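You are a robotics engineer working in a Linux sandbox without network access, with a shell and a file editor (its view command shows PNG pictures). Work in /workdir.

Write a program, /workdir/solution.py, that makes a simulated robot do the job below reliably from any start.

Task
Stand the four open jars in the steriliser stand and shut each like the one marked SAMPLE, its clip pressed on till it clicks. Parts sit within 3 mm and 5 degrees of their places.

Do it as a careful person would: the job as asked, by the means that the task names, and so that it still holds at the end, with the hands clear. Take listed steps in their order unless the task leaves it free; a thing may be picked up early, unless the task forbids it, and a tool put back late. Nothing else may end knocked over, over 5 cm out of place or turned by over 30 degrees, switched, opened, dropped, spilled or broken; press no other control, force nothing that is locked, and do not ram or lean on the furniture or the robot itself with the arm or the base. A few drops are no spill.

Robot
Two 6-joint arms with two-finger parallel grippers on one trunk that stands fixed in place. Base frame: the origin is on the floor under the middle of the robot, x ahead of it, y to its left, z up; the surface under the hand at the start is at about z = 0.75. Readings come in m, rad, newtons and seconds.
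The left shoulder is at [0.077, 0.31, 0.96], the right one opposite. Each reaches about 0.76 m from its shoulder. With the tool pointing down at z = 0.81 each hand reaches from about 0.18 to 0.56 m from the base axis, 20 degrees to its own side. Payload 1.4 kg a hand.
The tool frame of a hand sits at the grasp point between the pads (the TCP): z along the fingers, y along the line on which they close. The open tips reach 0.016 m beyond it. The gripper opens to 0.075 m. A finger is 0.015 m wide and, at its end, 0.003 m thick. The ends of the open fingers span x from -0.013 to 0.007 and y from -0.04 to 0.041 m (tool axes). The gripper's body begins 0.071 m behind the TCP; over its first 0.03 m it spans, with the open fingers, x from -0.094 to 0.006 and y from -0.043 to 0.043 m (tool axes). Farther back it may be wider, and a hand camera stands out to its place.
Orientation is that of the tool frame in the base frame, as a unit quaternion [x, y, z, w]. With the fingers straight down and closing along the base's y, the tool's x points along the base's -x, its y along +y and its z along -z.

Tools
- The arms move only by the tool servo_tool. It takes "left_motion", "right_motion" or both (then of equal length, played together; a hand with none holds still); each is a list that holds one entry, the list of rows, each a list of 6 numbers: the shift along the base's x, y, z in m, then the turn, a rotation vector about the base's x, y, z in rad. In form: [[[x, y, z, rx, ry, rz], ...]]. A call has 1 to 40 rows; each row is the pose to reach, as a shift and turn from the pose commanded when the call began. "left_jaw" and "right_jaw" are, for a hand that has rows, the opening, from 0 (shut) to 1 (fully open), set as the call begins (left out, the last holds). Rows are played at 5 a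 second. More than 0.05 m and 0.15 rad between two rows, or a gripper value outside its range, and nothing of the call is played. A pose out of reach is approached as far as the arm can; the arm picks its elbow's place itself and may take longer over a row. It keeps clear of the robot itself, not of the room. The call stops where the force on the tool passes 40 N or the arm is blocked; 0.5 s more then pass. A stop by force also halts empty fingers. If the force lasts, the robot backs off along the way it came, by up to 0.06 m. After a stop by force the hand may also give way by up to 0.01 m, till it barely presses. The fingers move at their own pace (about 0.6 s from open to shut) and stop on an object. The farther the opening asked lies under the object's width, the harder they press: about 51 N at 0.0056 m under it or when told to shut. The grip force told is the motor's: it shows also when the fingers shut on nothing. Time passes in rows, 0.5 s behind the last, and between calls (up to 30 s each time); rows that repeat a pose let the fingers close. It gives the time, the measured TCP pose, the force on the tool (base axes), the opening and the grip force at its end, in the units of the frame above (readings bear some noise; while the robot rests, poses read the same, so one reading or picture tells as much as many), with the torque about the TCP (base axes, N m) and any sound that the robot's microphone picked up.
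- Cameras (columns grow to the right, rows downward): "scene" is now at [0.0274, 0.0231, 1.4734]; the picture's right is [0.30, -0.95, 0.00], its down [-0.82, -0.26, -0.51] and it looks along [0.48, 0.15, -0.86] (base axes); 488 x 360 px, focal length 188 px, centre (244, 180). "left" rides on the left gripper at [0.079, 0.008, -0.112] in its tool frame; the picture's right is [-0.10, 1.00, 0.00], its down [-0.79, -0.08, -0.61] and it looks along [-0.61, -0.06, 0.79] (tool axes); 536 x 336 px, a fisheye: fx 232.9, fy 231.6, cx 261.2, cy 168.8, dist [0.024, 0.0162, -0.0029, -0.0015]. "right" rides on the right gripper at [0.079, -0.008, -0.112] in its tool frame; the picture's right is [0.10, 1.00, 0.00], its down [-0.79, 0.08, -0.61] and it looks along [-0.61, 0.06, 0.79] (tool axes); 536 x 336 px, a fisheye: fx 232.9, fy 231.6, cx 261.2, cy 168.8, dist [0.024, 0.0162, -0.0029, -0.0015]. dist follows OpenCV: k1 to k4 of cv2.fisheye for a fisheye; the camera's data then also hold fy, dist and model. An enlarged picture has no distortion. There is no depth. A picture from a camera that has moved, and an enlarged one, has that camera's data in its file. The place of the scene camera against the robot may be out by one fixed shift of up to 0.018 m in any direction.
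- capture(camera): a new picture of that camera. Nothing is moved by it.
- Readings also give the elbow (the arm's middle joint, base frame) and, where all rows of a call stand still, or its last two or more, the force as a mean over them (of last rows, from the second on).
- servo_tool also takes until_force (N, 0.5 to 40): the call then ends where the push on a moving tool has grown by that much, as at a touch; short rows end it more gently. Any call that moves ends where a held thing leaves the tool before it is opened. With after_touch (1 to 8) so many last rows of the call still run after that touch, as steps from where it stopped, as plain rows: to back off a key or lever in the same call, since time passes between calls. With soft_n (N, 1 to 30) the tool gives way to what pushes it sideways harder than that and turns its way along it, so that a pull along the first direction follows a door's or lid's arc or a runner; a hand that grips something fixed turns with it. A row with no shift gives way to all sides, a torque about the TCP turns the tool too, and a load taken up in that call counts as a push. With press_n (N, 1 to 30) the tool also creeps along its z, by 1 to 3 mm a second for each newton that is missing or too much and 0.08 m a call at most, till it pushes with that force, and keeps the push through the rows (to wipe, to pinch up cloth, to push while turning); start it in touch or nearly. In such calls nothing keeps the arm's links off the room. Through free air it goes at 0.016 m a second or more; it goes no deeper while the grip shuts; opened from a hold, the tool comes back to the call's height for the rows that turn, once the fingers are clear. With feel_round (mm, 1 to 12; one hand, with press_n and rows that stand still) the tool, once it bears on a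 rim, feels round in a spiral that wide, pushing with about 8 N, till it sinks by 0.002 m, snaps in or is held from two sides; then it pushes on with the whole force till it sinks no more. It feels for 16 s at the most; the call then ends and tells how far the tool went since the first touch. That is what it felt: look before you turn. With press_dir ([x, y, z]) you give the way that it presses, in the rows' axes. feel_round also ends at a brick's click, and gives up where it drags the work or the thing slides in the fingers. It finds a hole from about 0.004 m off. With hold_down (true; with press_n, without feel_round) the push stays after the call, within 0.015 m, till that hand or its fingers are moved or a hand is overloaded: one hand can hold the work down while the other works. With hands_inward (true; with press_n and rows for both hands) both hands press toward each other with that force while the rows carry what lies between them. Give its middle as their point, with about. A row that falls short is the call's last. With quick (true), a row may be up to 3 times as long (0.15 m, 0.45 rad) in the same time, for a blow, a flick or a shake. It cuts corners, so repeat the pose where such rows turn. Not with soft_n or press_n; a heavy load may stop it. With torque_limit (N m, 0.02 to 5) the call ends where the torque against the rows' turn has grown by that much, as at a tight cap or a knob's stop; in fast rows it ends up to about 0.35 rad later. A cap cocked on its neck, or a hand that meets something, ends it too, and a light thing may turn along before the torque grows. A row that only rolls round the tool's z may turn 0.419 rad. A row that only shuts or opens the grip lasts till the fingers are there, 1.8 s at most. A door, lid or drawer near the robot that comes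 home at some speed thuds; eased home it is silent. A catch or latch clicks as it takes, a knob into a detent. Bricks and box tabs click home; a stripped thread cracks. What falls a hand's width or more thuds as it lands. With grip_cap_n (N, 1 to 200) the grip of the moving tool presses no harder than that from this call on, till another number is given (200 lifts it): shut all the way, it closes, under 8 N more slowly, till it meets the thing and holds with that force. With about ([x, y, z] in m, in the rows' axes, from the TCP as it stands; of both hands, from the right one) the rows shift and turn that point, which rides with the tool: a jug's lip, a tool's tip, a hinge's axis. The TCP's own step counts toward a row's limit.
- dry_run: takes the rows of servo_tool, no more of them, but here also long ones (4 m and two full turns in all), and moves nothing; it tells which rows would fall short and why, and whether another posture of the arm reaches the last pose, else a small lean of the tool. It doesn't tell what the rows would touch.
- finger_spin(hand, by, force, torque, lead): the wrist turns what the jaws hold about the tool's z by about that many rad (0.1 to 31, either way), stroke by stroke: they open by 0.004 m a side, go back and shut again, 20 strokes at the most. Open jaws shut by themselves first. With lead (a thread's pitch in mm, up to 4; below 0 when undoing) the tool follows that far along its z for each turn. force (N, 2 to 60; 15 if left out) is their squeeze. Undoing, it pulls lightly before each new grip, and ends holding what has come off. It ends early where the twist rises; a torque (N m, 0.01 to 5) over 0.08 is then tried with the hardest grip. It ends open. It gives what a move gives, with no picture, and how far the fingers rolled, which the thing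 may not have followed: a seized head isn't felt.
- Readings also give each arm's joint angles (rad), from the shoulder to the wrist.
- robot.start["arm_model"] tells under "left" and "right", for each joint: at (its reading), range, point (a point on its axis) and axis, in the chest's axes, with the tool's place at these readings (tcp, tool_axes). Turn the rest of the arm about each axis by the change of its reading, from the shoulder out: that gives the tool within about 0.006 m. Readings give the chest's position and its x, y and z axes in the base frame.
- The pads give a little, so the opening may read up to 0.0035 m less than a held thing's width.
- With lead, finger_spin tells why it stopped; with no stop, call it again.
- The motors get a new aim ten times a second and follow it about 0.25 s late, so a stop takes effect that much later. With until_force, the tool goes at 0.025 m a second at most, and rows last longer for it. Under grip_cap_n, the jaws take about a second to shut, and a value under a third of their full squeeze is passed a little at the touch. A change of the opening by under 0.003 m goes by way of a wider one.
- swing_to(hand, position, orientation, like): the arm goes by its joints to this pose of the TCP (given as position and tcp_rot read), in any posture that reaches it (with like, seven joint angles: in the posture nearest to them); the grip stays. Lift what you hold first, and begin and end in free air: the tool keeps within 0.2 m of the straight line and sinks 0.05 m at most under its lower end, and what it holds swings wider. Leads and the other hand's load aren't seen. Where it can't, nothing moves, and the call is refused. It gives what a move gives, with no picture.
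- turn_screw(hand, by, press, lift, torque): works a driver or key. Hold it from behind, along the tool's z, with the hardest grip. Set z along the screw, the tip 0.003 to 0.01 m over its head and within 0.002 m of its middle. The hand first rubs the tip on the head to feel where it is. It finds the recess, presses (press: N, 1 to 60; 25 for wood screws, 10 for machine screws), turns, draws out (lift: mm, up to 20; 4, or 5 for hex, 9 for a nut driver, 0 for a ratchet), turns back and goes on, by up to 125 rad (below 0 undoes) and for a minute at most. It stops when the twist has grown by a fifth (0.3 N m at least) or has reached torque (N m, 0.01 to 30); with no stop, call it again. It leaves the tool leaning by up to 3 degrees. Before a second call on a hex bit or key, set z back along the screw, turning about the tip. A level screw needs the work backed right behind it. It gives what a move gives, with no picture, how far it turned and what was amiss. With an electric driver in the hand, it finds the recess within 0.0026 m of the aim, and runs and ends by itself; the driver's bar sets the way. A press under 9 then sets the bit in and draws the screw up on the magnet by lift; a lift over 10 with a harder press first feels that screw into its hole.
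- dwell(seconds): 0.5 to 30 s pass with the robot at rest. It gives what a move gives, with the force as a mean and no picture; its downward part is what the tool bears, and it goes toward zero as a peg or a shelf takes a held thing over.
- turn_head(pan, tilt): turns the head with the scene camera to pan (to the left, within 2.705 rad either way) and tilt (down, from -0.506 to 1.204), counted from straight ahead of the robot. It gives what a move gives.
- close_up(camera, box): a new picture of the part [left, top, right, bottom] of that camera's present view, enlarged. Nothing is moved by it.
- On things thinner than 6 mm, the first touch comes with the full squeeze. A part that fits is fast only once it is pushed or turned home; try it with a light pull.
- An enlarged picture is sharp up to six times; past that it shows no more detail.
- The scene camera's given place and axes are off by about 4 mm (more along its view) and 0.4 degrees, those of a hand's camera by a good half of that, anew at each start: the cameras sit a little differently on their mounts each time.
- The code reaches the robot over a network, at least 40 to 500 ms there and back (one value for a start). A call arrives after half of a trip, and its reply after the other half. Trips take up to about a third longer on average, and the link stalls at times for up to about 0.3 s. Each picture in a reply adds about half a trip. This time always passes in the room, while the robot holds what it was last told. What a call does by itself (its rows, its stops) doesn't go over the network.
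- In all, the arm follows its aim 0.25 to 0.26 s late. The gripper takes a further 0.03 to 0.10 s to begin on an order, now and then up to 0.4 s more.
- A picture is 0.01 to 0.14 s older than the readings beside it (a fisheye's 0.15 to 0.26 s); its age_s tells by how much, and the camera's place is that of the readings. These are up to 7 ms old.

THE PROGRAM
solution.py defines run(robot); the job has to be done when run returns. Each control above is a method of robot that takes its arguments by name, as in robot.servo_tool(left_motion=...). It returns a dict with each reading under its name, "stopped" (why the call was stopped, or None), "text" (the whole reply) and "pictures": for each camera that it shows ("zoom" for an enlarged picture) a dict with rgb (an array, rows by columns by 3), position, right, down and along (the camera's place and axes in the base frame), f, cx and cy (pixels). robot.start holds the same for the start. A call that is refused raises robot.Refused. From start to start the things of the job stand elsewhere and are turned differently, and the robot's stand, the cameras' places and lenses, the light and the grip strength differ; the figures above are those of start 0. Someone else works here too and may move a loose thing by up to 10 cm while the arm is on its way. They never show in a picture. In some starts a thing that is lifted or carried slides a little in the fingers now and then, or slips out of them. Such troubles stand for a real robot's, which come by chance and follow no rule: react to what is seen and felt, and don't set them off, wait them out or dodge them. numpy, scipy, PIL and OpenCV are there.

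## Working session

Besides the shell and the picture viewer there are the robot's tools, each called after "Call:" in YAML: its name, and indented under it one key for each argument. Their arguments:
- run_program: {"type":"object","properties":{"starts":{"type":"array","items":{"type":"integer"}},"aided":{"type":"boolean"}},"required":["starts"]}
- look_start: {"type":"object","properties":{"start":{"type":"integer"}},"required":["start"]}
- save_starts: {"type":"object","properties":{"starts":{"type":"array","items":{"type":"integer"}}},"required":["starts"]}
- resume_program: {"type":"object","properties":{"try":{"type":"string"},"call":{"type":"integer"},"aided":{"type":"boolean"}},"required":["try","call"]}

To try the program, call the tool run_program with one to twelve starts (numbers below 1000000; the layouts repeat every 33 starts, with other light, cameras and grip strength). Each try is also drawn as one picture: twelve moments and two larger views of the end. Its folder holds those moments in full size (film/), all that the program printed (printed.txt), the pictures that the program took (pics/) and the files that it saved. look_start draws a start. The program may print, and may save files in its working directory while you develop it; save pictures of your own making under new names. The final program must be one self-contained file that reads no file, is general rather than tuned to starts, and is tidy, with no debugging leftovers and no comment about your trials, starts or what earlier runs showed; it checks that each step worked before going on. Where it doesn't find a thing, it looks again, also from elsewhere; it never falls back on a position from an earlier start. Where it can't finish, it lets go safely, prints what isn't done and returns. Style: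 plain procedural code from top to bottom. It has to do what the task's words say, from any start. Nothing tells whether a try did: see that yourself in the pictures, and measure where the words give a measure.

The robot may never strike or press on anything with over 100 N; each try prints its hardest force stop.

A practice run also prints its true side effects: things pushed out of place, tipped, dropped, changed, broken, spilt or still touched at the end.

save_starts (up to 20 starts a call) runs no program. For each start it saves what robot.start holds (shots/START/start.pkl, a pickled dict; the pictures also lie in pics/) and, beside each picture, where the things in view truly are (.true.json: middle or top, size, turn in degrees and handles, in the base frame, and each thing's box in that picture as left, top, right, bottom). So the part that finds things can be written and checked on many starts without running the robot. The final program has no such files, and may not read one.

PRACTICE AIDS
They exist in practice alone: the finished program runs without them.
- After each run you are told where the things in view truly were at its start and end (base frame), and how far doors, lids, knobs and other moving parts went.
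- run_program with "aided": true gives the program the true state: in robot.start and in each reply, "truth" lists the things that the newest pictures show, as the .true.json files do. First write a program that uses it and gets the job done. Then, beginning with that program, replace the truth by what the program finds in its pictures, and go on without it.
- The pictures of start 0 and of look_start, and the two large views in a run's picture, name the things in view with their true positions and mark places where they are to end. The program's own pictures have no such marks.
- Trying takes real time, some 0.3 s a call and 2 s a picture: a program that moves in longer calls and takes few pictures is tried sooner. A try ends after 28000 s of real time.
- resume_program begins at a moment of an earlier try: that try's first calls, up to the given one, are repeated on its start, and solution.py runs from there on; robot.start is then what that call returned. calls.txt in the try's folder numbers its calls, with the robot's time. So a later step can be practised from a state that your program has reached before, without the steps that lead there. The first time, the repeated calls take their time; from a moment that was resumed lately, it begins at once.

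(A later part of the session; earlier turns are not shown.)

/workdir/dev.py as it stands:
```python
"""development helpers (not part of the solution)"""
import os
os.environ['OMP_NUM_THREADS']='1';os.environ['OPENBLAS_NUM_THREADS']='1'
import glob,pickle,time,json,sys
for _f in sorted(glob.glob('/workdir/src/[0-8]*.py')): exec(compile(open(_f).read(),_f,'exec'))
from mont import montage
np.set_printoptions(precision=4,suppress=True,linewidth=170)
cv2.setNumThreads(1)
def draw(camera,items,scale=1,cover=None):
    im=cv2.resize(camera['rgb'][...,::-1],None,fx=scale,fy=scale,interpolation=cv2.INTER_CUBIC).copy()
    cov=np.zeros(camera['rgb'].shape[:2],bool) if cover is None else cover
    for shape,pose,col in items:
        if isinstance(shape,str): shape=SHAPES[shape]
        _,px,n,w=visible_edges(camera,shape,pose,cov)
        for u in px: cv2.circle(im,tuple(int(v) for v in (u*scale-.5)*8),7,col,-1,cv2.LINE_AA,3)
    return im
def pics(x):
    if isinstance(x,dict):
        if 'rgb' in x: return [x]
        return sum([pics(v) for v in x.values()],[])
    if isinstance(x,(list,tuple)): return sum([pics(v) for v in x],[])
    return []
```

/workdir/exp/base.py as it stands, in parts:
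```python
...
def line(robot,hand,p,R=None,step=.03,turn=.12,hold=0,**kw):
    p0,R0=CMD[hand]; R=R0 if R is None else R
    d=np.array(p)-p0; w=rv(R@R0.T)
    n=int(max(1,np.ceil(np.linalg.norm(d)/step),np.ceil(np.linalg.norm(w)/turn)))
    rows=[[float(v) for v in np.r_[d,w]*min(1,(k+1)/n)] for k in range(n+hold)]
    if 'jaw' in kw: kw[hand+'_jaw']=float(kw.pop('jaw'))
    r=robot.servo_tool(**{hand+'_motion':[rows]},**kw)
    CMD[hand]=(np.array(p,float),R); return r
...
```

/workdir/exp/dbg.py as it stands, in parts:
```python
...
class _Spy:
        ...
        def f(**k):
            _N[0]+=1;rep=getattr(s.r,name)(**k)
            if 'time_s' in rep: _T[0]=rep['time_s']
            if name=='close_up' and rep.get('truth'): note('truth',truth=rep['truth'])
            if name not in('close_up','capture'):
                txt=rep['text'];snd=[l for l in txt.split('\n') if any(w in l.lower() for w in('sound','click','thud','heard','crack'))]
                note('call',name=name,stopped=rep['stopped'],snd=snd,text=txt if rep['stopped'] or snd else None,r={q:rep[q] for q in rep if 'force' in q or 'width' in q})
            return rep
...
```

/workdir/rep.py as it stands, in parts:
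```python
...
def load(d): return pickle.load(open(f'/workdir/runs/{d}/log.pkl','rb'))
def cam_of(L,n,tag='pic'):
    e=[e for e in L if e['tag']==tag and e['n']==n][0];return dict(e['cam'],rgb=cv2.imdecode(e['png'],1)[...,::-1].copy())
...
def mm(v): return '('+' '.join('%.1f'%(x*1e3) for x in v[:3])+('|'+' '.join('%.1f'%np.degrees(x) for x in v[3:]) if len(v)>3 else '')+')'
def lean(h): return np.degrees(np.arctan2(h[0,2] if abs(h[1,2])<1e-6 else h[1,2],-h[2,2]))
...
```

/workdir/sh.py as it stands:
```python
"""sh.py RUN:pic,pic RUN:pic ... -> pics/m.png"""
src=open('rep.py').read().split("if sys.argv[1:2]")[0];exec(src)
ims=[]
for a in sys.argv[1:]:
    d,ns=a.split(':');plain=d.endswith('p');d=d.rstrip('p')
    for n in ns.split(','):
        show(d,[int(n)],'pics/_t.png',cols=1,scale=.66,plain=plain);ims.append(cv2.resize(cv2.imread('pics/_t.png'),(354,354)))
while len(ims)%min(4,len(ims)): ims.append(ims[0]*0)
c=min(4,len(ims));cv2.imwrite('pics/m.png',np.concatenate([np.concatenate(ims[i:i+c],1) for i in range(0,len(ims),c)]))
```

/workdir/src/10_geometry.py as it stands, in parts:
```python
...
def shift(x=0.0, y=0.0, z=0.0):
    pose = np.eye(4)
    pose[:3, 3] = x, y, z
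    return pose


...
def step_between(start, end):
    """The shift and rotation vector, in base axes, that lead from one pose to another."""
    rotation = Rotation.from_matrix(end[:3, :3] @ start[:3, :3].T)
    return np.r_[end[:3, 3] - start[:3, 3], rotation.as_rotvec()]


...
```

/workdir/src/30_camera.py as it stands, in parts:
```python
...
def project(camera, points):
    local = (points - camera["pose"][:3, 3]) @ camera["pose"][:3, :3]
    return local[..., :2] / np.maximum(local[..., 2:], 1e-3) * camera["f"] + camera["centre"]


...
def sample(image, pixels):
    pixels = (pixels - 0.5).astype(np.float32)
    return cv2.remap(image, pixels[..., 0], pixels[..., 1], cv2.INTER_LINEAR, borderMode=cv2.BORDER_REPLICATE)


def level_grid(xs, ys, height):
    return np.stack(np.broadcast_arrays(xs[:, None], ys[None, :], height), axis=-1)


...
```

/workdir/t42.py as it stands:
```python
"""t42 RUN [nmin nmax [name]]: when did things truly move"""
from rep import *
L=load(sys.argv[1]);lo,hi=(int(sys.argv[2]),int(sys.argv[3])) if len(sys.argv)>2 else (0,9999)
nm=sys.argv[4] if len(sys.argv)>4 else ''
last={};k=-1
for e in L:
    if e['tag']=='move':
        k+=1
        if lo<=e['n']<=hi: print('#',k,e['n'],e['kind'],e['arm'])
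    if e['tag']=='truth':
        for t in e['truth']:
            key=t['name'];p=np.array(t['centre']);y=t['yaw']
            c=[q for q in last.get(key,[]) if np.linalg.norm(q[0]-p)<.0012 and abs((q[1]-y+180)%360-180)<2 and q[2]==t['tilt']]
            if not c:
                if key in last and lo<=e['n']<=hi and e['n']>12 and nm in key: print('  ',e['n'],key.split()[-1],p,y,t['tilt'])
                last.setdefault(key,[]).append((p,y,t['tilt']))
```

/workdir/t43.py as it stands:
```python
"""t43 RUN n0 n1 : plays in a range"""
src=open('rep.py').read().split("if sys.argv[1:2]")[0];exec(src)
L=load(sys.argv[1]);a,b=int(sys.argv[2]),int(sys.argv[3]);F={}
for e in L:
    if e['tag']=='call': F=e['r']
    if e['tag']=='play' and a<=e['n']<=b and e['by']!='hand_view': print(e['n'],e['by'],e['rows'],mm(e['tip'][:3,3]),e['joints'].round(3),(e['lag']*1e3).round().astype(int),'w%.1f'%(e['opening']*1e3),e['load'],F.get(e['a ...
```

```bash
cd /workdir && python3 rep.py 027_start101 8 9 2>&1 | cut -c1-200 | head -30; python3 t42.py 027_start101 380 520 ring | cut -c1-100 | head; python3 rep.py 027_start99 8 10 2>&1 | cut -c1-200 | head -24;python3 t42.py 027_start99 380 520 ring | cut -c1-100 | head; cat t45.py
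```

```text
#8 n398 t719 ring left 14° [552. 533. 776.]->[414. 215. 830.] SEAT cost 0.5 cpu 0
  fit403 refit ring 0.87 (-1.6 2.9 -1.0|-0.5 1.4 -0.1)
  creep (0.5 3.8 -30.4) (1.3 0.5 -9.4) (2.0 1.2 2.5) (1.0 0.4 1.5) rot [-0.6  1.5 -0.2]
  creep (1.0 0.4 -4.5) (-2.2 -1.4 -3.6) (-2.3 -1.2 -3.2) rot [-0.9  2.2 -0.2]
  took False 18.9

#9 n422 t757 ring left 14° [550. 536. 776.]->[414. 215. 830.] SEAT cost 3.8 cpu 0
  fit427 refit ring 0.29 (-0.5 10.6 -2.4|-1.8 -0.5 -0.8)
  took False 18.9
   383 ring [0.412 0.113 0.862] 1.0 2
   383 ring [0.549 0.526 0.777] 135.0 0
   389 ring [0.414 0.112 0.831] 3.0 0
# 8 398 ring left
   417 ring [0.547 0.545 0.776] 154.0 27
# 9 422 ring left

#8 n417 t843 ring left 20° [543. 530. 776.]->[405. 212. 830.] SEAT cost 0.9 cpu 0
  fit422 refit ring 0.80 (-0.9 0.2 0.1|-0.6 1.2 -0.2)
  creep (3.4 2.8 -23.5) (2.1 1.5 -8.0) (0.2 -0.8 0.7) rot [-0.5  1.6 -0. ]
  creep (0.2 -0.8 -5.3) (-0.9 -0.6 -4.0) (-0.7 -0.8 -3.8) rot [-0.5  1.7  0. ]
  took False 19.0

#9 n439 t882 ring left 20° [542. 530. 776.]->[405. 212. 830.] SEAT cost 4.2 cpu 0
  fit444 refit ring 0.21 (0.4 -2.7 -3.7|-6.0 1.2 0.5)
  took False 19.0
  fit459 refit ring 0.77 (2.8 6.7 -2.0|16.3 -2.3 5.1)

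#10 n463 t932 ring left 14° [542. 509. 774.]->[405. 212. 830.] SEAT cost 1.3 cpu 0
  fit468 refit ring 0.78 (0.0 0.0 -0.0|0.3 -0.1 -0.7)
  creep (1.4 0.7 -28.7) (-1.0 0.2 -9.1) (1.6 1.1 1.3) (-0.1 -0.5 0.7) rot [ 0.3 -0.1 -0.2]
  creep (-0.1 -0.5 -5.3) (-1.3 0.1 -0.8) rot [ 0.6  0.1 -0.1]
  took True 6.1
  holes 481 (-0.0 -0.1 -0.1|0.0 -0.1 0.0)
  fit481 held_part ring 0.79 (4.9 -1.1 0.9|-3.1 0.8 8.0)
  fit481 stack_foot None 0.49 (0.2 0.4 0.3|0.0 0.0 0.0)
  holes 487 (0.1 -0.1 -0.1|-0.1 -0.1 -0.0)
  fit487 held_part ring 0.80 (0.2 -0.1 -0.3|0.2 -0.4 1.0)
  fit487 stack_foot None 0.45 (0.1 -0.0 0.2|0.0 0.0 0.0)
  creep (-0.1 0.2 -21.4) (-0.5 -0.7 -8.5) (-0.5 0.4 -0.3) rot [ 0.7  1.4 -0.5]
   393 ring [0.411 0.111 0.866] -8.0 4
   399 ring [0.411 0.113 0.868] -3.0 2
   407 ring [0.413 0.112 0.831] -1.0 0
# 8 417 ring left
   434 ring [0.552 0.502 0.775] 171.0 24
# 9 439 ring left
# 10 463 ring left
   481 ring [0.417 0.206 0.867] 173.0 3
   487 ring [0.413 0.208 0.866] 165.0 4
   493 ring [0.413 0.208 0.831] 166.0 0
"""ring takes"""
src=open('rep.py').read().split("if sys.argv[1:2]")[0];exec(src)
for pre in sys.argv[1:]:
  for d in sorted(glob.glob('/workdir/runs/%s*'%pre)):
    L=load(os.path.basename(d));mv=None;out=[]
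    for e in L:
        t=e['tag']
        if t=='move': mv=e;st=0;ws=[]
        if not mv or mv['kind']!='ring': continue
        if t=='crept' and st==0: miss=e['miss']
        if t=='play' and e['by'] in('set_jaws','rise') and st<2 and (st or e['by']=='set_jaws'): st+=1;ws.append(e['opening']*1e3)
        if t=='took' and ws: out.append('%d z%.1f w%s%s'%(round(lean(mv['hold'])),miss[2]*1e3,'/'.join('%.1f'%w for w in ws),'' if e['ok'] else ' NO'))
    print(os.path.basename(d)[-7:],' | '.join(out))
```

```bash
cd /workdir && python3 sh.py 027_start101:403,427 027_start99:422,444,459,468; python3 t45.py 027 | cut -c1-200; python3 t43.py 027_start101 404 412 | cut -c1-170; python3 t43.py 027_start99 423 430 | cut -c1-170
```

```text
tart100 30 z-3.6 w4.4/4.4 | 20 z-3.4 w4.4/4.4 | 15 z-3.0 w4.4/4.4 | 5 z-3.3 w5.7/5.7
tart101 5 z-3.0 w5.9/5.9 | 5 z-2.7 w5.6/5.6 | 0 z-2.7 w5.6/5.6 | 15 z-3.2 w0.0/18.9 NO
tart103 25 z-3.0 w4.8/4.8 | 10 z-3.1 w4.4/4.4 | 5 z-2.8 w6.1/6.1 | 0 z-2.6 w6.1/6.1
tart107 10 z-3.4 w4.6/4.6 | 10 z-4.0 w5.5/5.5 | 0 z-3.5 w5.5/5.3 | 20 z-4.0 w5.5/5.5
tart110 20 z-3.3 w5.3/5.3 | 15 z-3.0 w4.6/4.6 | 5 z-2.9 w5.3/5.3 | 30 z-3.2 w4.6/4.6
tart111 30 z-3.0 w4.6/4.6 | 25 z-3.2 w4.4/4.4 | 10 z-3.1 w5.3/5.3 | 35 z-3.2 w4.4/4.4
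tart112 46 z-3.5 w4.6/4.6 | 35 z-3.1 w4.6/4.6 | 30 z-3.1 w4.6/4.6 | 15 z-3.3 w4.6/4.6
tart113 25 z-4.0 w5.0/5.0 | 15 z-3.5 w5.5/5.5 | 5 z-3.7 w5.3/5.3 | 0 z-3.6 w5.3/5.3
tart122 15 z-2.9 w5.2/5.2 | 5 z-2.6 w5.6/5.6 | 5 z-2.8 w5.9/5.9 | 0 z-2.3 w6.3/6.3
tart125 30 z-3.5 w4.7/4.5 | 25 z-3.7 w4.7/4.7 | 20 z-3.3 w4.5/4.5 | 5 z-3.1 w6.0/6.0
tart131 5 z-3.3 w6.2/6.2 | 5 z-3.0 w6.0/6.0 | 0 z-2.8 w5.3/5.3 | 10 z-3.1 w4.4/4.4
start99 10 z-3.5 w6.1/6.1 | 10 z-3.6 w6.3/6.3 | 0 z-3.0 w5.5/5.5 | 20 z-3.8 w0.0/19.0 NO | 15 z-0.8 w6.1/6.1
404 creep 9 (535.6 557.6 805.2) [0.475 1.027 0.971 0.777 0.066 0.021] [  7  34 -13 -15 -13  18] w18.5 0.0 [-9.5, -5.5, 1.2]
405 creep 6 (534.9 557.0 793.4) [0.475 1.05  0.972 0.764 0.066 0.026] [  4  29  -6 -18  -5  16] w18.5 0.0 [-9.9, -5.0, 2.4]
406 creep 6 (535.9 557.7 794.3) [0.476 1.05  0.969 0.763 0.066 0.028] [  3   8  -3 -25  -5   4] w18.5 0.0 [-3.6, -2.4, 1.2]
407 creep 6 (539.1 559.6 793.5) [0.476 1.052 0.969 0.745 0.066 0.028] [ 3 35 -5 -9 -5  6] w18.5 0.0 [-2.8, -1.4, 3.5]
408 creep 6 (539.2 559.4 793.1) [0.476 1.054 0.969 0.745 0.066 0.028] [  4  42  -5  -5 -17   6] w18.5 0.0 [-3.7, -1.1, 3.8]
409 relax 4 (539.5 559.5 795.0) [0.475 1.05  0.968 0.747 0.066 0.026] [ 1 -3 -5  1  2  2] w18.5 0.0 [1.0, -0.4, -0.3]
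410 set_jaws 5 (539.8 559.3 795.2) [0.475 1.05  0.967 0.748 0.064 0.026] [ 1 -3 -3  0  4  2] w0.0 0.0 [1.5, 0.4, 0.3]
411 set_jaws 5 (540.3 558.9 795.1) [0.474 1.051 0.967 0.747 0.066 0.026] [ 2 -4 -3  1  2  2] w18.9 0.0 [7.9, 3.7, 0.3]
412 rise 8 (541.6 559.3 837.2) [0.473 0.968 0.96  0.798 0.066 0.028] [  1 -42   2  21   2  -4] w18.9 0.0 [9.0, 4.3, -1.9]
423 creep 9 (545.9 503.6 803.5) [ 0.382  1.02   1.015  0.75  -0.032 -0.093] [  8  28  -7 -30 -18  20] w18.4 0.0 [-9.8, -5.3, 1.9]
424 creep 6 (547.8 505.9 794.8) [ 0.385  1.04   1.014  0.728 -0.031 -0.091] [  7  25  -7 -28 -11  19] w18.4 0.0 [-10.8, -5.0, 2.4]
425 creep 6 (548.9 505.8 793.5) [ 0.384  1.043  1.012  0.723 -0.033 -0.091] [  4  35  -7 -22 -25   7] w18.4 0.0 [-12.6, -5.2, 3.2]
426 creep 6 (548.7 506.0 793.3) [ 0.385  1.043  1.014  0.721 -0.033 -0.091] [  3  43 -10  -7 -11   8] w18.4 0.0 [-7.8, -3.7, 3.5]
427 relax 4 (549.1 505.9 794.5) [ 0.385  1.04   1.014  0.721 -0.033 -0.091] [ 1 -4 -9 -1 -4  2] w18.4 0.0 [1.9, -0.6, 1.5]
428 set_jaws 5 (549.1 506.2 794.8) [ 0.385  1.04   1.014  0.721 -0.032 -0.091] [ 0 -3 -9 -1 -5  2] w0.0 0.0 [2.8, 0.4, -0.6]
429 set_jaws 5 (549.1 506.3 794.8) [ 0.385  1.04   1.014  0.721 -0.031 -0.091] [ 0 -3 -9 -1 -5  2] w19.0 0.0 [2.8, 1.9, -0.3]
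430 rise 8 (550.3 506.4 836.6) [ 0.384  0.955  1.014  0.768 -0.032 -0.091] [  1 -39  -8  24  -3   2] w19.0 0.0 [2.9, 1.9, -3.6]
```

View /workdir/pics/m.png

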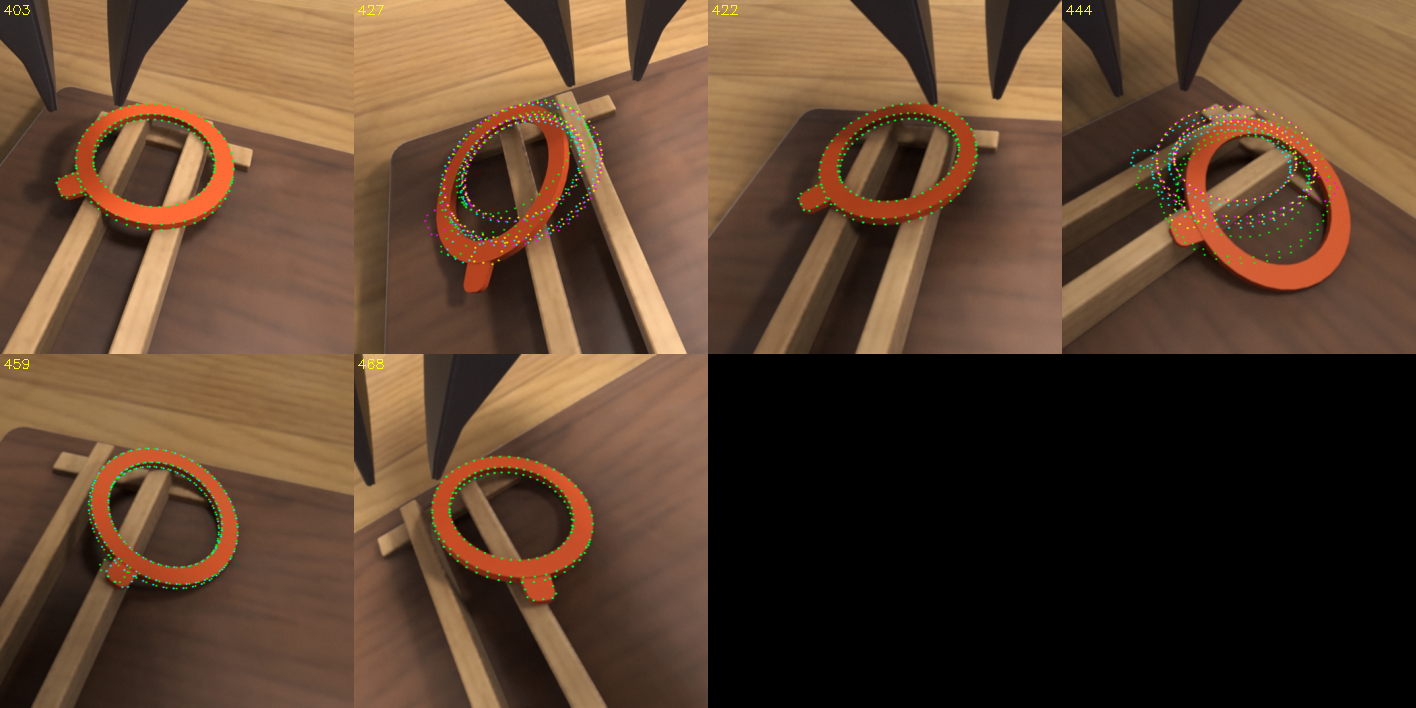

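```bash
cd /workdir && python3 t45.py 026 024 023 | cut -c1-200
```

```text
start66 10 z-3.3 w4.5/4.5 | 5 z-3.0 w5.8/5.8 | 0 z-2.7 w6.0/6.0 | 20 z-2.9 w4.5/4.5
start67 
start70 20 z-3.5 w4.8/4.8 | 10 z-2.9 w4.4/4.4 | 5 z-2.8 w5.6/5.6 | 0 z-2.4 w5.6/5.6
start71 35 z-3.7 w4.6/4.6 | 25 z-3.4 w4.6/4.6 | 15 z-3.4 w0.0/19.1 NO | 15 z-3.2 w4.6/4.6 | 10 z-1.4 w5.9/5.9
start72 20 z-3.3 w4.3/4.3 | 10 z-3.0 w0.0/19.1 NO | 10 z-3.2 w5.4/5.4 | 5 z-2.9 w6.1/6.1 | 0 z1.8 w6.5/6.5
start76 25 z-3.3 w4.5/4.5 | 15 z-3.3 w3.8/3.8 | 10 z-3.3 w5.8/5.8 | 5 z-3.1 w5.8/5.8
start77 20 z-3.5 w5.0/5.0 | 15 z-3.3 w5.4/5.4 | 5 z-3.4 w5.7/5.7 | 30 z-3.9 w4.2/4.2
start78 30 z-3.3 w4.1/4.1 | 25 z-3.3 w4.6/4.6 | 10 z-3.0 w5.5/5.5 | 40 z-3.8 w5.2/5.2
start80 20 z-3.5 w4.7/4.7 | 15 z-3.3 w5.0/5.0 | 5 z-3.2 w6.2/6.2 | 30 z-3.7 w5.3/5.3
start89 15 z-3.0 w5.2/5.2 | 5 z-3.1 w5.5/5.5 | 5 z-2.9 w5.7/5.7 | 0 z-2.5 w6.0/6.0
start92 30 z-3.6 w5.0/5.0 | 20 z-3.3 w4.6/4.6 | 5 z-3.3 w5.4/5.4 | 5 z-2.7 w6.1/6.1
start98 5 z-3.0 w5.7/5.7 | 0 z-2.9 w6.2/6.2 | 0 z-3.0 w5.5/5.5 | 10 z-3.3 w4.6/4.6
start22 
start23 
start29 
start30 
start31 
start32 
_start1 
start11 
start12 
start14 
start15 
start17 
start21 
start24 
start25 
start26 
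start27 
start28 
```

```bash
cd /workdir && cat > t53.py <<'E'
from rep import *
ims=[]
for d,n in (('027_start101',403),('027_start99',422),('027_start107',None)):
    L=load(d);f=[e for e in L if e['tag']=='fit' and e['kind']=='ring' and (e['pic']==n or n is None)][0];c=dict(cam_of(L,f['pic']),pose=f['campose'])
    ax=np.arange(-.045,.045,.0002);P=level_grid(ax,ax,0.)+f['pose'][:3,3]
    im=sample(c['rgb'],project(c,P))[...,::-1].copy()
    for k in range(-40,41,10): cv2.line(im,(225+k*5,215),(225+k*5,235),(255,255,255),1)
    ims.append(im)
cv2.imwrite('pics/m.png',np.hstack(ims))
E
python3 t53.py
```

```text
(no output)
```

View /workdir/pics/m.png

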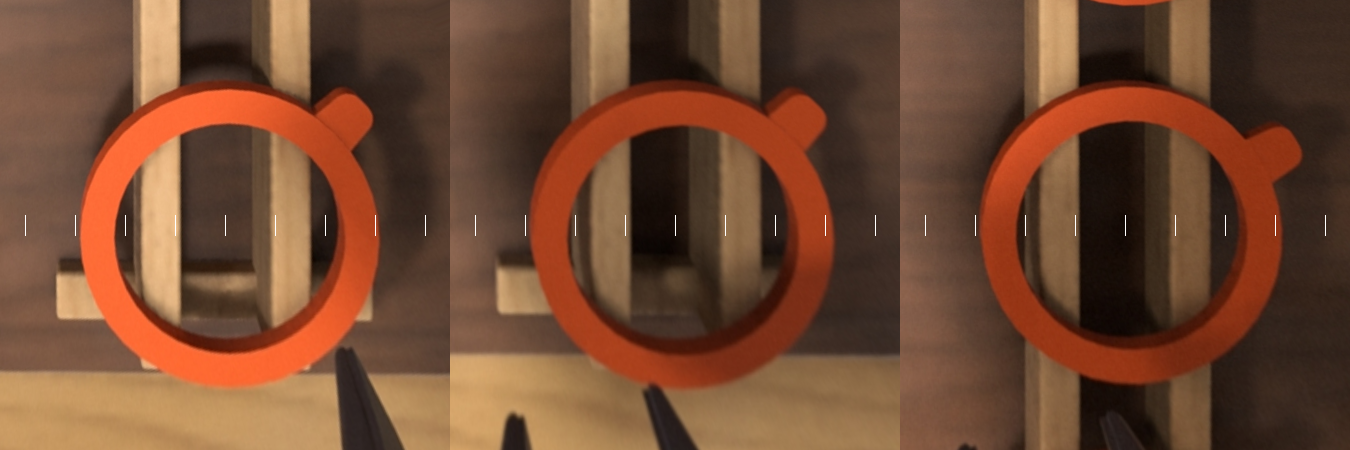

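```bash
cd /workdir && cat > t54.py <<'E'
"""ring takes: tip relative to the target in tool-ish axes (forward, outward, up) at the last creep, after shutting"""
src=open('rep.py').read().split("if sys.argv[1:2]")[0];exec(src)
R=[]
for pre in sys.argv[1:]:
  for d in sorted(glob.glob('/workdir/runs/%s*'%pre)):
    L=load(os.path.basename(d));mv=None
    for e in L:
        t=e['tag']
        if t=='move': mv=e;st=0;ring=None
        if not mv or mv['kind']!='ring': continue
        if t=='fit' and st==0 and e['kind']=='ring': ring=e['pose']
        if t=='creep' and st==0: tg=shift(z=.002)@e['target']
        if t=='play' and st==0 and e['by']=='creep': pre_=e
        if t=='play' and st==0 and e['by']=='set_jaws':
            st=1;sh=e;out=tg[:3,1]*np.sign((tg[:3,3]-ring[:3,3]+tg[:3,2]*.015)@tg[:3,1]);f=lambda p:(np.array([(p[:3,3]-tg[:3,3])@out,p[2,3]-tg[2,3]])*1e3).round(1)
            R.append([d[-6:],round(lean(mv['hold'])),round(np.degrees(np.arctan2(out[0],abs(out[1])))),int(np.sign(out[1])),f(pre_['tip']),f(e['tip']),round(pre_['lag'][1]*1e3),round(e['opening']*1e3,1),round(np.degrees(np.arcsin(e['tip'][2,1]*np.sign(out@e['tip'][:3,1]))),1),None])
        if t=='fit' and st==1 and e['by']=='held_part': st=2;R[-1][-1]=mm(step_between(e['guess'],e['pose']))
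R.sort(key=lambda r:r[7])
for r in R[:22]+R[-12:]: print(*r)
E
python3 t54.py 026 027
```

```text
tart71 15 16 -1 [-0.3  1.4] [-2.  -5.5] 40 0.0 -0.5 None
tart72 10 16 -1 [0. 1.] [-3.5 -3.9] 39 0.0 -0.8 None
art101 15 -31 1 [-0.1  1.2] [-0.5  3.3] 42 0.0 0.0 None
tart99 20 16 -1 [-0.6  1.8] [-0.8  3.3] 43 0.0 -0.7 None
tart76 15 -16 1 [-0.2  1.3] [-1.4  1.5] 40 3.8 0.3 (-0.9 0.3 1.4|-7.6 4.6 -0.7)
tart78 30 -31 1 [0.1 1.3] [-0.9  1.5] 39 4.1 -0.1 (4.2 -1.0 0.7|-2.6 7.0 3.1)
tart77 30 17 -1 [-0.3  1.9] [-0.9  2.4] 41 4.2 -0.8 (3.5 -1.3 1.3|4.8 -1.9 -0.9)
tart72 20 -16 1 [0.3 1.3] [-0.6  0.5] 39 4.3 0.4 (1.8 -1.0 1.1|-0.5 5.5 1.9)
tart70 10 15 -1 [-0.4  0.9] [-0.7  1.8] 36 4.4 -0.7 (0.6 -0.9 -0.8|1.6 2.5 3.1)
art100 30 1 -1 [-0.4  1.6] [0.2 3. ] 40 4.4 -0.7 (1.1 -1.2 -0.8|1.2 0.8 -4.3)
art100 20 16 -1 [-0.5  1.4] [-0.5  3.1] 39 4.4 -0.4 (0.3 -0.4 -0.9|1.4 0.9 -1.0)
art100 15 15 -1 [-0.4  1. ] [0.1 3.3] 38 4.4 -0.7 (-0.6 1.9 -0.8|5.6 0.1 3.5)
art103 10 -16 1 [0.3 1.1] [-0.6  1.9] 40 4.4 0.8 (-0.6 0.1 0.1|-5.0 2.3 0.1)
art111 25 -31 1 [-0.3  1.2] [-1.7  2.9] 38 4.4 0.7 (0.7 0.1 -0.4|-0.8 2.1 1.3)
art111 35 -31 1 [-0.   1.2] [-0.9  3.5] 41 4.4 0.5 (0.1 0.1 -0.6|-1.5 1.8 0.6)
art131 10 -30 1 [0.6 1.1] [-1.   2.3] 41 4.4 0.6 (-0.6 0.3 0.9|-2.1 8.9 -0.2)
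tart66 10 15 -1 [-0.3  1.3] [-1.4  2.2] 39 4.5 -0.5 (0.4 -0.5 -0.9|2.6 2.3 -0.6)
tart66 20 -31 1 [-0.2  0.9] [-1.1  1. ] 41 4.5 0.1 (-1.4 0.6 -0.1|-1.7 4.9 -0.6)
tart76 25 -16 1 [-0.6  1.3] [-0.8  0.8] 41 4.5 0.3 (2.7 -1.4 1.1|-1.2 4.6 3.6)
art125 20 -30 1 [0.2 1.3] [-1.5  2.5] 39 4.5 0.5 (0.8 0.3 0.0|-3.8 3.3 1.7)
tart71 35 -16 1 [0.2 1.7] [-0.2  1. ] 41 4.6 0.1 (3.1 -1.7 1.0|-1.4 1.8 3.1)
tart71 25 -16 1 [0.3 1.4] [-0.6  1. ] 40 4.6 -0.4 (-0.8 0.2 0.2|-1.2 3.4 -0.1)
tart72 5 -14 1 [0.1 0.9] [-1.5  0.9] 37 6.1 -0.0 (1.6 -0.4 2.9|-2.6 5.7 3.1)
tart92 5 23 -1 [-0.   0.7] [-0.8  0.7] 36 6.1 -1.2 (1.3 -0.6 -0.3|0.9 -0.7 -3.7)
art103 5 -16 1 [-0.1  0.8] [-0.9  1.5] 35 6.1 0.4 (0.3 0.4 -0.8|-0.3 0.8 1.2)
art103 0 -30 1 [0.5 0.6] [-0.2  1.3] 38 6.1 0.7 (-0.5 0.2 -0.1|-1.3 2.5 0.3)
tart99 10 16 -1 [-0.6  1.5] [-1.6  2.8] 41 6.1 -1.0 (3.4 -3.9 0.3|1.7 -1.4 -7.1)
tart99 15 11 1 [-0.3 -1.2] [ 0.1 -0. ] 31 6.1 23.7 (4.9 -1.1 0.9|-3.1 0.8 8.0)
tart80 5 31 -1 [0.1 1.2] [-1.2  1.2] 40 6.2 -1.1 (2.7 -2.0 2.0|3.1 -5.3 -5.6)
tart98 0 30 -1 [0.2 0.9] [-0.4  0.8] 39 6.2 -0.8 (-0.2 -0.3 1.4|2.1 -2.8 0.1)
art131 5 30 -1 [-1.   1.3] [-2.   2.2] 40 6.2 -0.8 (1.9 -1.5 0.6|2.2 -0.7 -6.4)
art122 0 -29 1 [0.4 0.3] [-0.5  0.9] 32 6.3 0.9 (0.6 -0.8 0.4|1.8 2.9 1.9)
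tart99 10 31 -1 [0.  1.6] [-0.6  2.6] 40 6.3 -0.7 (4.0 -1.4 0.2|1.8 0.8 -5.7)
tart72 0 89 -1 [-1.  -3.8] [ 0.8 -3.7] 16 6.5 -0.2 (0.3 -0.8 -0.1|1.9 -0.5 -1.3)
```

```bash
cd /workdir && python3 rep.py 027_start112 12 14 2>&1 | grep -vE 'holes|stack_foot' | cut -c1-170 | head -48; python3 - <<'E'
from rep import *
import collections
C=collections.Counter()
for d in sorted(glob.glob('runs/02[67]*')):
    L=load(os.path.basename(d))
    for i,e in enumerate(L):
        if e['tag']=='play' and e['by']=='press_home':
            c=L[i-1] if L[i-1]['tag']=='call' else L[i-2]
            C[(d[5:8],e['load'],e['rows'],'snap' if c.get('snd') else 'BLOCK' if c.get('stopped') else '')]+=1
for k in sorted(C): print(k,C[k])
E
```

```text
#12 n610 t1180 clip right 48° [ 631. -203.  761.]->[619. -35. 819.] SEAT cost 6.5 cpu 1
  fit615 refit clip 0.64 (2.6 -6.0 -7.1|-6.5 3.4 -6.2)
  fit621 refit clip 0.65 (-1.2 0.2 0.6|-0.6 0.6 -1.5)
  creep (-1.4 0.8 -33.0) (-0.8 -0.8 -12.2) (0.3 0.4 -1.2) rot [ 0.3  0.6 -0.7]
  took True 16.8
  fit631 held_part clip 0.69 (1.6 3.1 0.5|2.9 -1.6 0.2)
  fit637 held_part clip 0.67 (-0.1 0.0 -0.2|0.1 0.0 -0.2)
  creep (0.7 0.7 -17.6) (-0.6 -0.6 -3.7) (-0.1 -0.3 1.7) rot [-0.5  0.8  1.5]
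  creep (-0.1 -0.3 -26.8) (0.6 0.5 -8.0) (0.3 0.0 -1.2) rot [0.3 0.  0.9]
  creep (0.3 0.0 -5.2) (-0.4 0.1 -1.8) (-0.6 -0.2 -1.6) rot [0.3 0.2 0.8]
  play 644 press_home 4 (621.1 -36.0 816.0) [  6.  66.  41.  62. -41.   8.] w16.8 -4
  play 645 press_home 4 (622.9 -31.8 813.5) [  5.  93.  60. 146. -74.  19.] w16.8 -7
  !! 646 stopped in row 4 (right hand): the arm was blocked; the commanded pose is now the measured one []
  play 646 press_home 4 (626.5 -23.4 818.8) [0. 0. 0. 0. 0. 0.] w16.8 -10
   lower False
  fit654 held_part clip 0.73 (-0.6 -0.6 0.8|0.3 0.2 -0.0)
  creep (0.7 1.8 -17.6) (0.4 -0.2 -0.7) rot [-0.4  0.7  1.2]
  creep (0.4 -0.2 -29.2) (-0.2 0.1 -8.5) (1.1 0.7 1.7) (-1.8 -1.7 -1.1) rot [0.4 0.7 0.6]
  creep (-1.8 -1.7 -5.1) (-2.2 -1.3 -4.2) (-1.9 -1.4 -2.0) rot [0.5 0.5 0.7]
   lower False
  fit667 held_part clip 0.73 (-0.2 -0.3 -0.3|-0.3 0.6 -0.0)
  creep (0.0 -0.1 -16.8) (-1.5 0.1 -1.6) (-1.2 -0.4 -2.0) rot [-0.2  0.7  0.6]
  creep (-1.2 -0.4 -30.5) (0.1 0.4 -8.2) (0.0 -0.4 -0.8) rot [ 0.8 -0.4 -0.1]
  creep (0.0 -0.4 -4.8) (-0.8 -0.0 -3.1) (-0.5 -0.4 -0.8) rot [ 0.9 -0.3 -0.2]
  play 674 press_home 4 (618.4 -36.5 816.2) [  7.  70.  42.  48. -38.  15.] w16.8 -4
  play 675 press_home 4 (619.0 -35.1 814.2) [  6.  97.  69. 112. -67.  16.] w16.8 -7
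  !! 676 stopped in row 4 (right hand): the arm was blocked; the commanded pose is now the measured one []
  play 676 press_home 4 (622.1 -29.7 818.4) [0. 0. 0. 0. 0. 0.] w16.8 -10
   lower False
  fit684 held_part clip 0.72 (-0.1 -0.4 0.5|0.1 -0.7 0.2)
  creep (2.8 2.6 -13.6) (0.7 0.4 -1.6) (0.5 0.1 -0.8) rot [-0.3  1.9  1.7]
  creep (0.5 0.1 -29.3) (-0.3 1.0 -7.8) (1.0 -0.0 -1.1) (0.5 0.4 -1.7) rot [0.2 0.7 1.7]
  creep (0.5 0.4 -5.7) (-2.1 -0.7 -2.7) (-1.8 -1.0 -2.1) rot [0.1 1.2 1.6]
  play 692 press_home 4 (620.5 -34.4 816.5) [  6.  67.  39.  55. -35.  17.] w16.8 -4
  play 693 press_home 4 (620.1 -33.7 814.8) [  6. 102.  57. 125. -63.  18.] w16.8 -7
  !! 694 stopped in row 4 (right hand): the arm was blocked; the commanded pose is now the measured one []
  play 694 press_home 4 (623.7 -28.3 819.5) [0. 0. 0. 0. 0. 0.] w16.8 -10
   lower False
  fit702 held_part clip 0.73 (-0.3 0.2 -0.0|1.0 0.3 -0.0)
  creep (-1.7 0.8 -19.1) (-0.2 0.6 -0.9) rot [-1.7  0.5  0.5]
  creep (-0.2 0.6 -29.4) (1.0 0.3 -6.9) (0.3 1.2 -0.7) (-1.8 -1.6 -2.5) (-1.4 -1.5 -1.7) rot [0.2 0.6 0.3]
  creep (-1.4 -1.5 -5.7) (-1.3 -1.0 -3.6) (-1.5 -1.5 -2.5) rot [0.3 0.5 0.3]
  play 710 press_home 4 (619.7 -33.2 816.8) [  5.  66.  42.  54. -35.  16.] w16.8 -4
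  play 711 press_home 4 (619.5 -33.0 814.7) [  6.  99.  66. 111. -61.  19.] w16.8 -7
  !! 712 stopped in row 4 (right hand): the arm was blocked; the commanded pose is now the measured one []
  play 712 press_home 4 (622.8 -28.9 818.6) [0. 0. 0. 0. 0. 0.] w16.8 -10
   lower False
('026', -16, 4, '') 7
('026', -12, 4, '') 7
('026', -12, 5, 'BLOCK') 4
('026', -8, 4, '') 3
('026', -8, 5, '') 8
('026', -8, 5, 'BLOCK') 5
('026', -4, 4, '') 3
('026', -4, 4, 'snap') 23
('026', -4, 5, '') 13
('026', -4, 5, 'snap') 13
('027', -16, 3, '') 1
('027', -13, 3, '') 1
('027', -10, 3, '') 1
('027', -10, 4, 'BLOCK') 4
('027', -7, 3, '') 1
('027', -7, 4, '') 4
('027', -4, 3, '') 1
('027', -4, 3, 'snap') 26
('027', -4, 4, '') 4
('027', -4, 4, 'snap') 13
```

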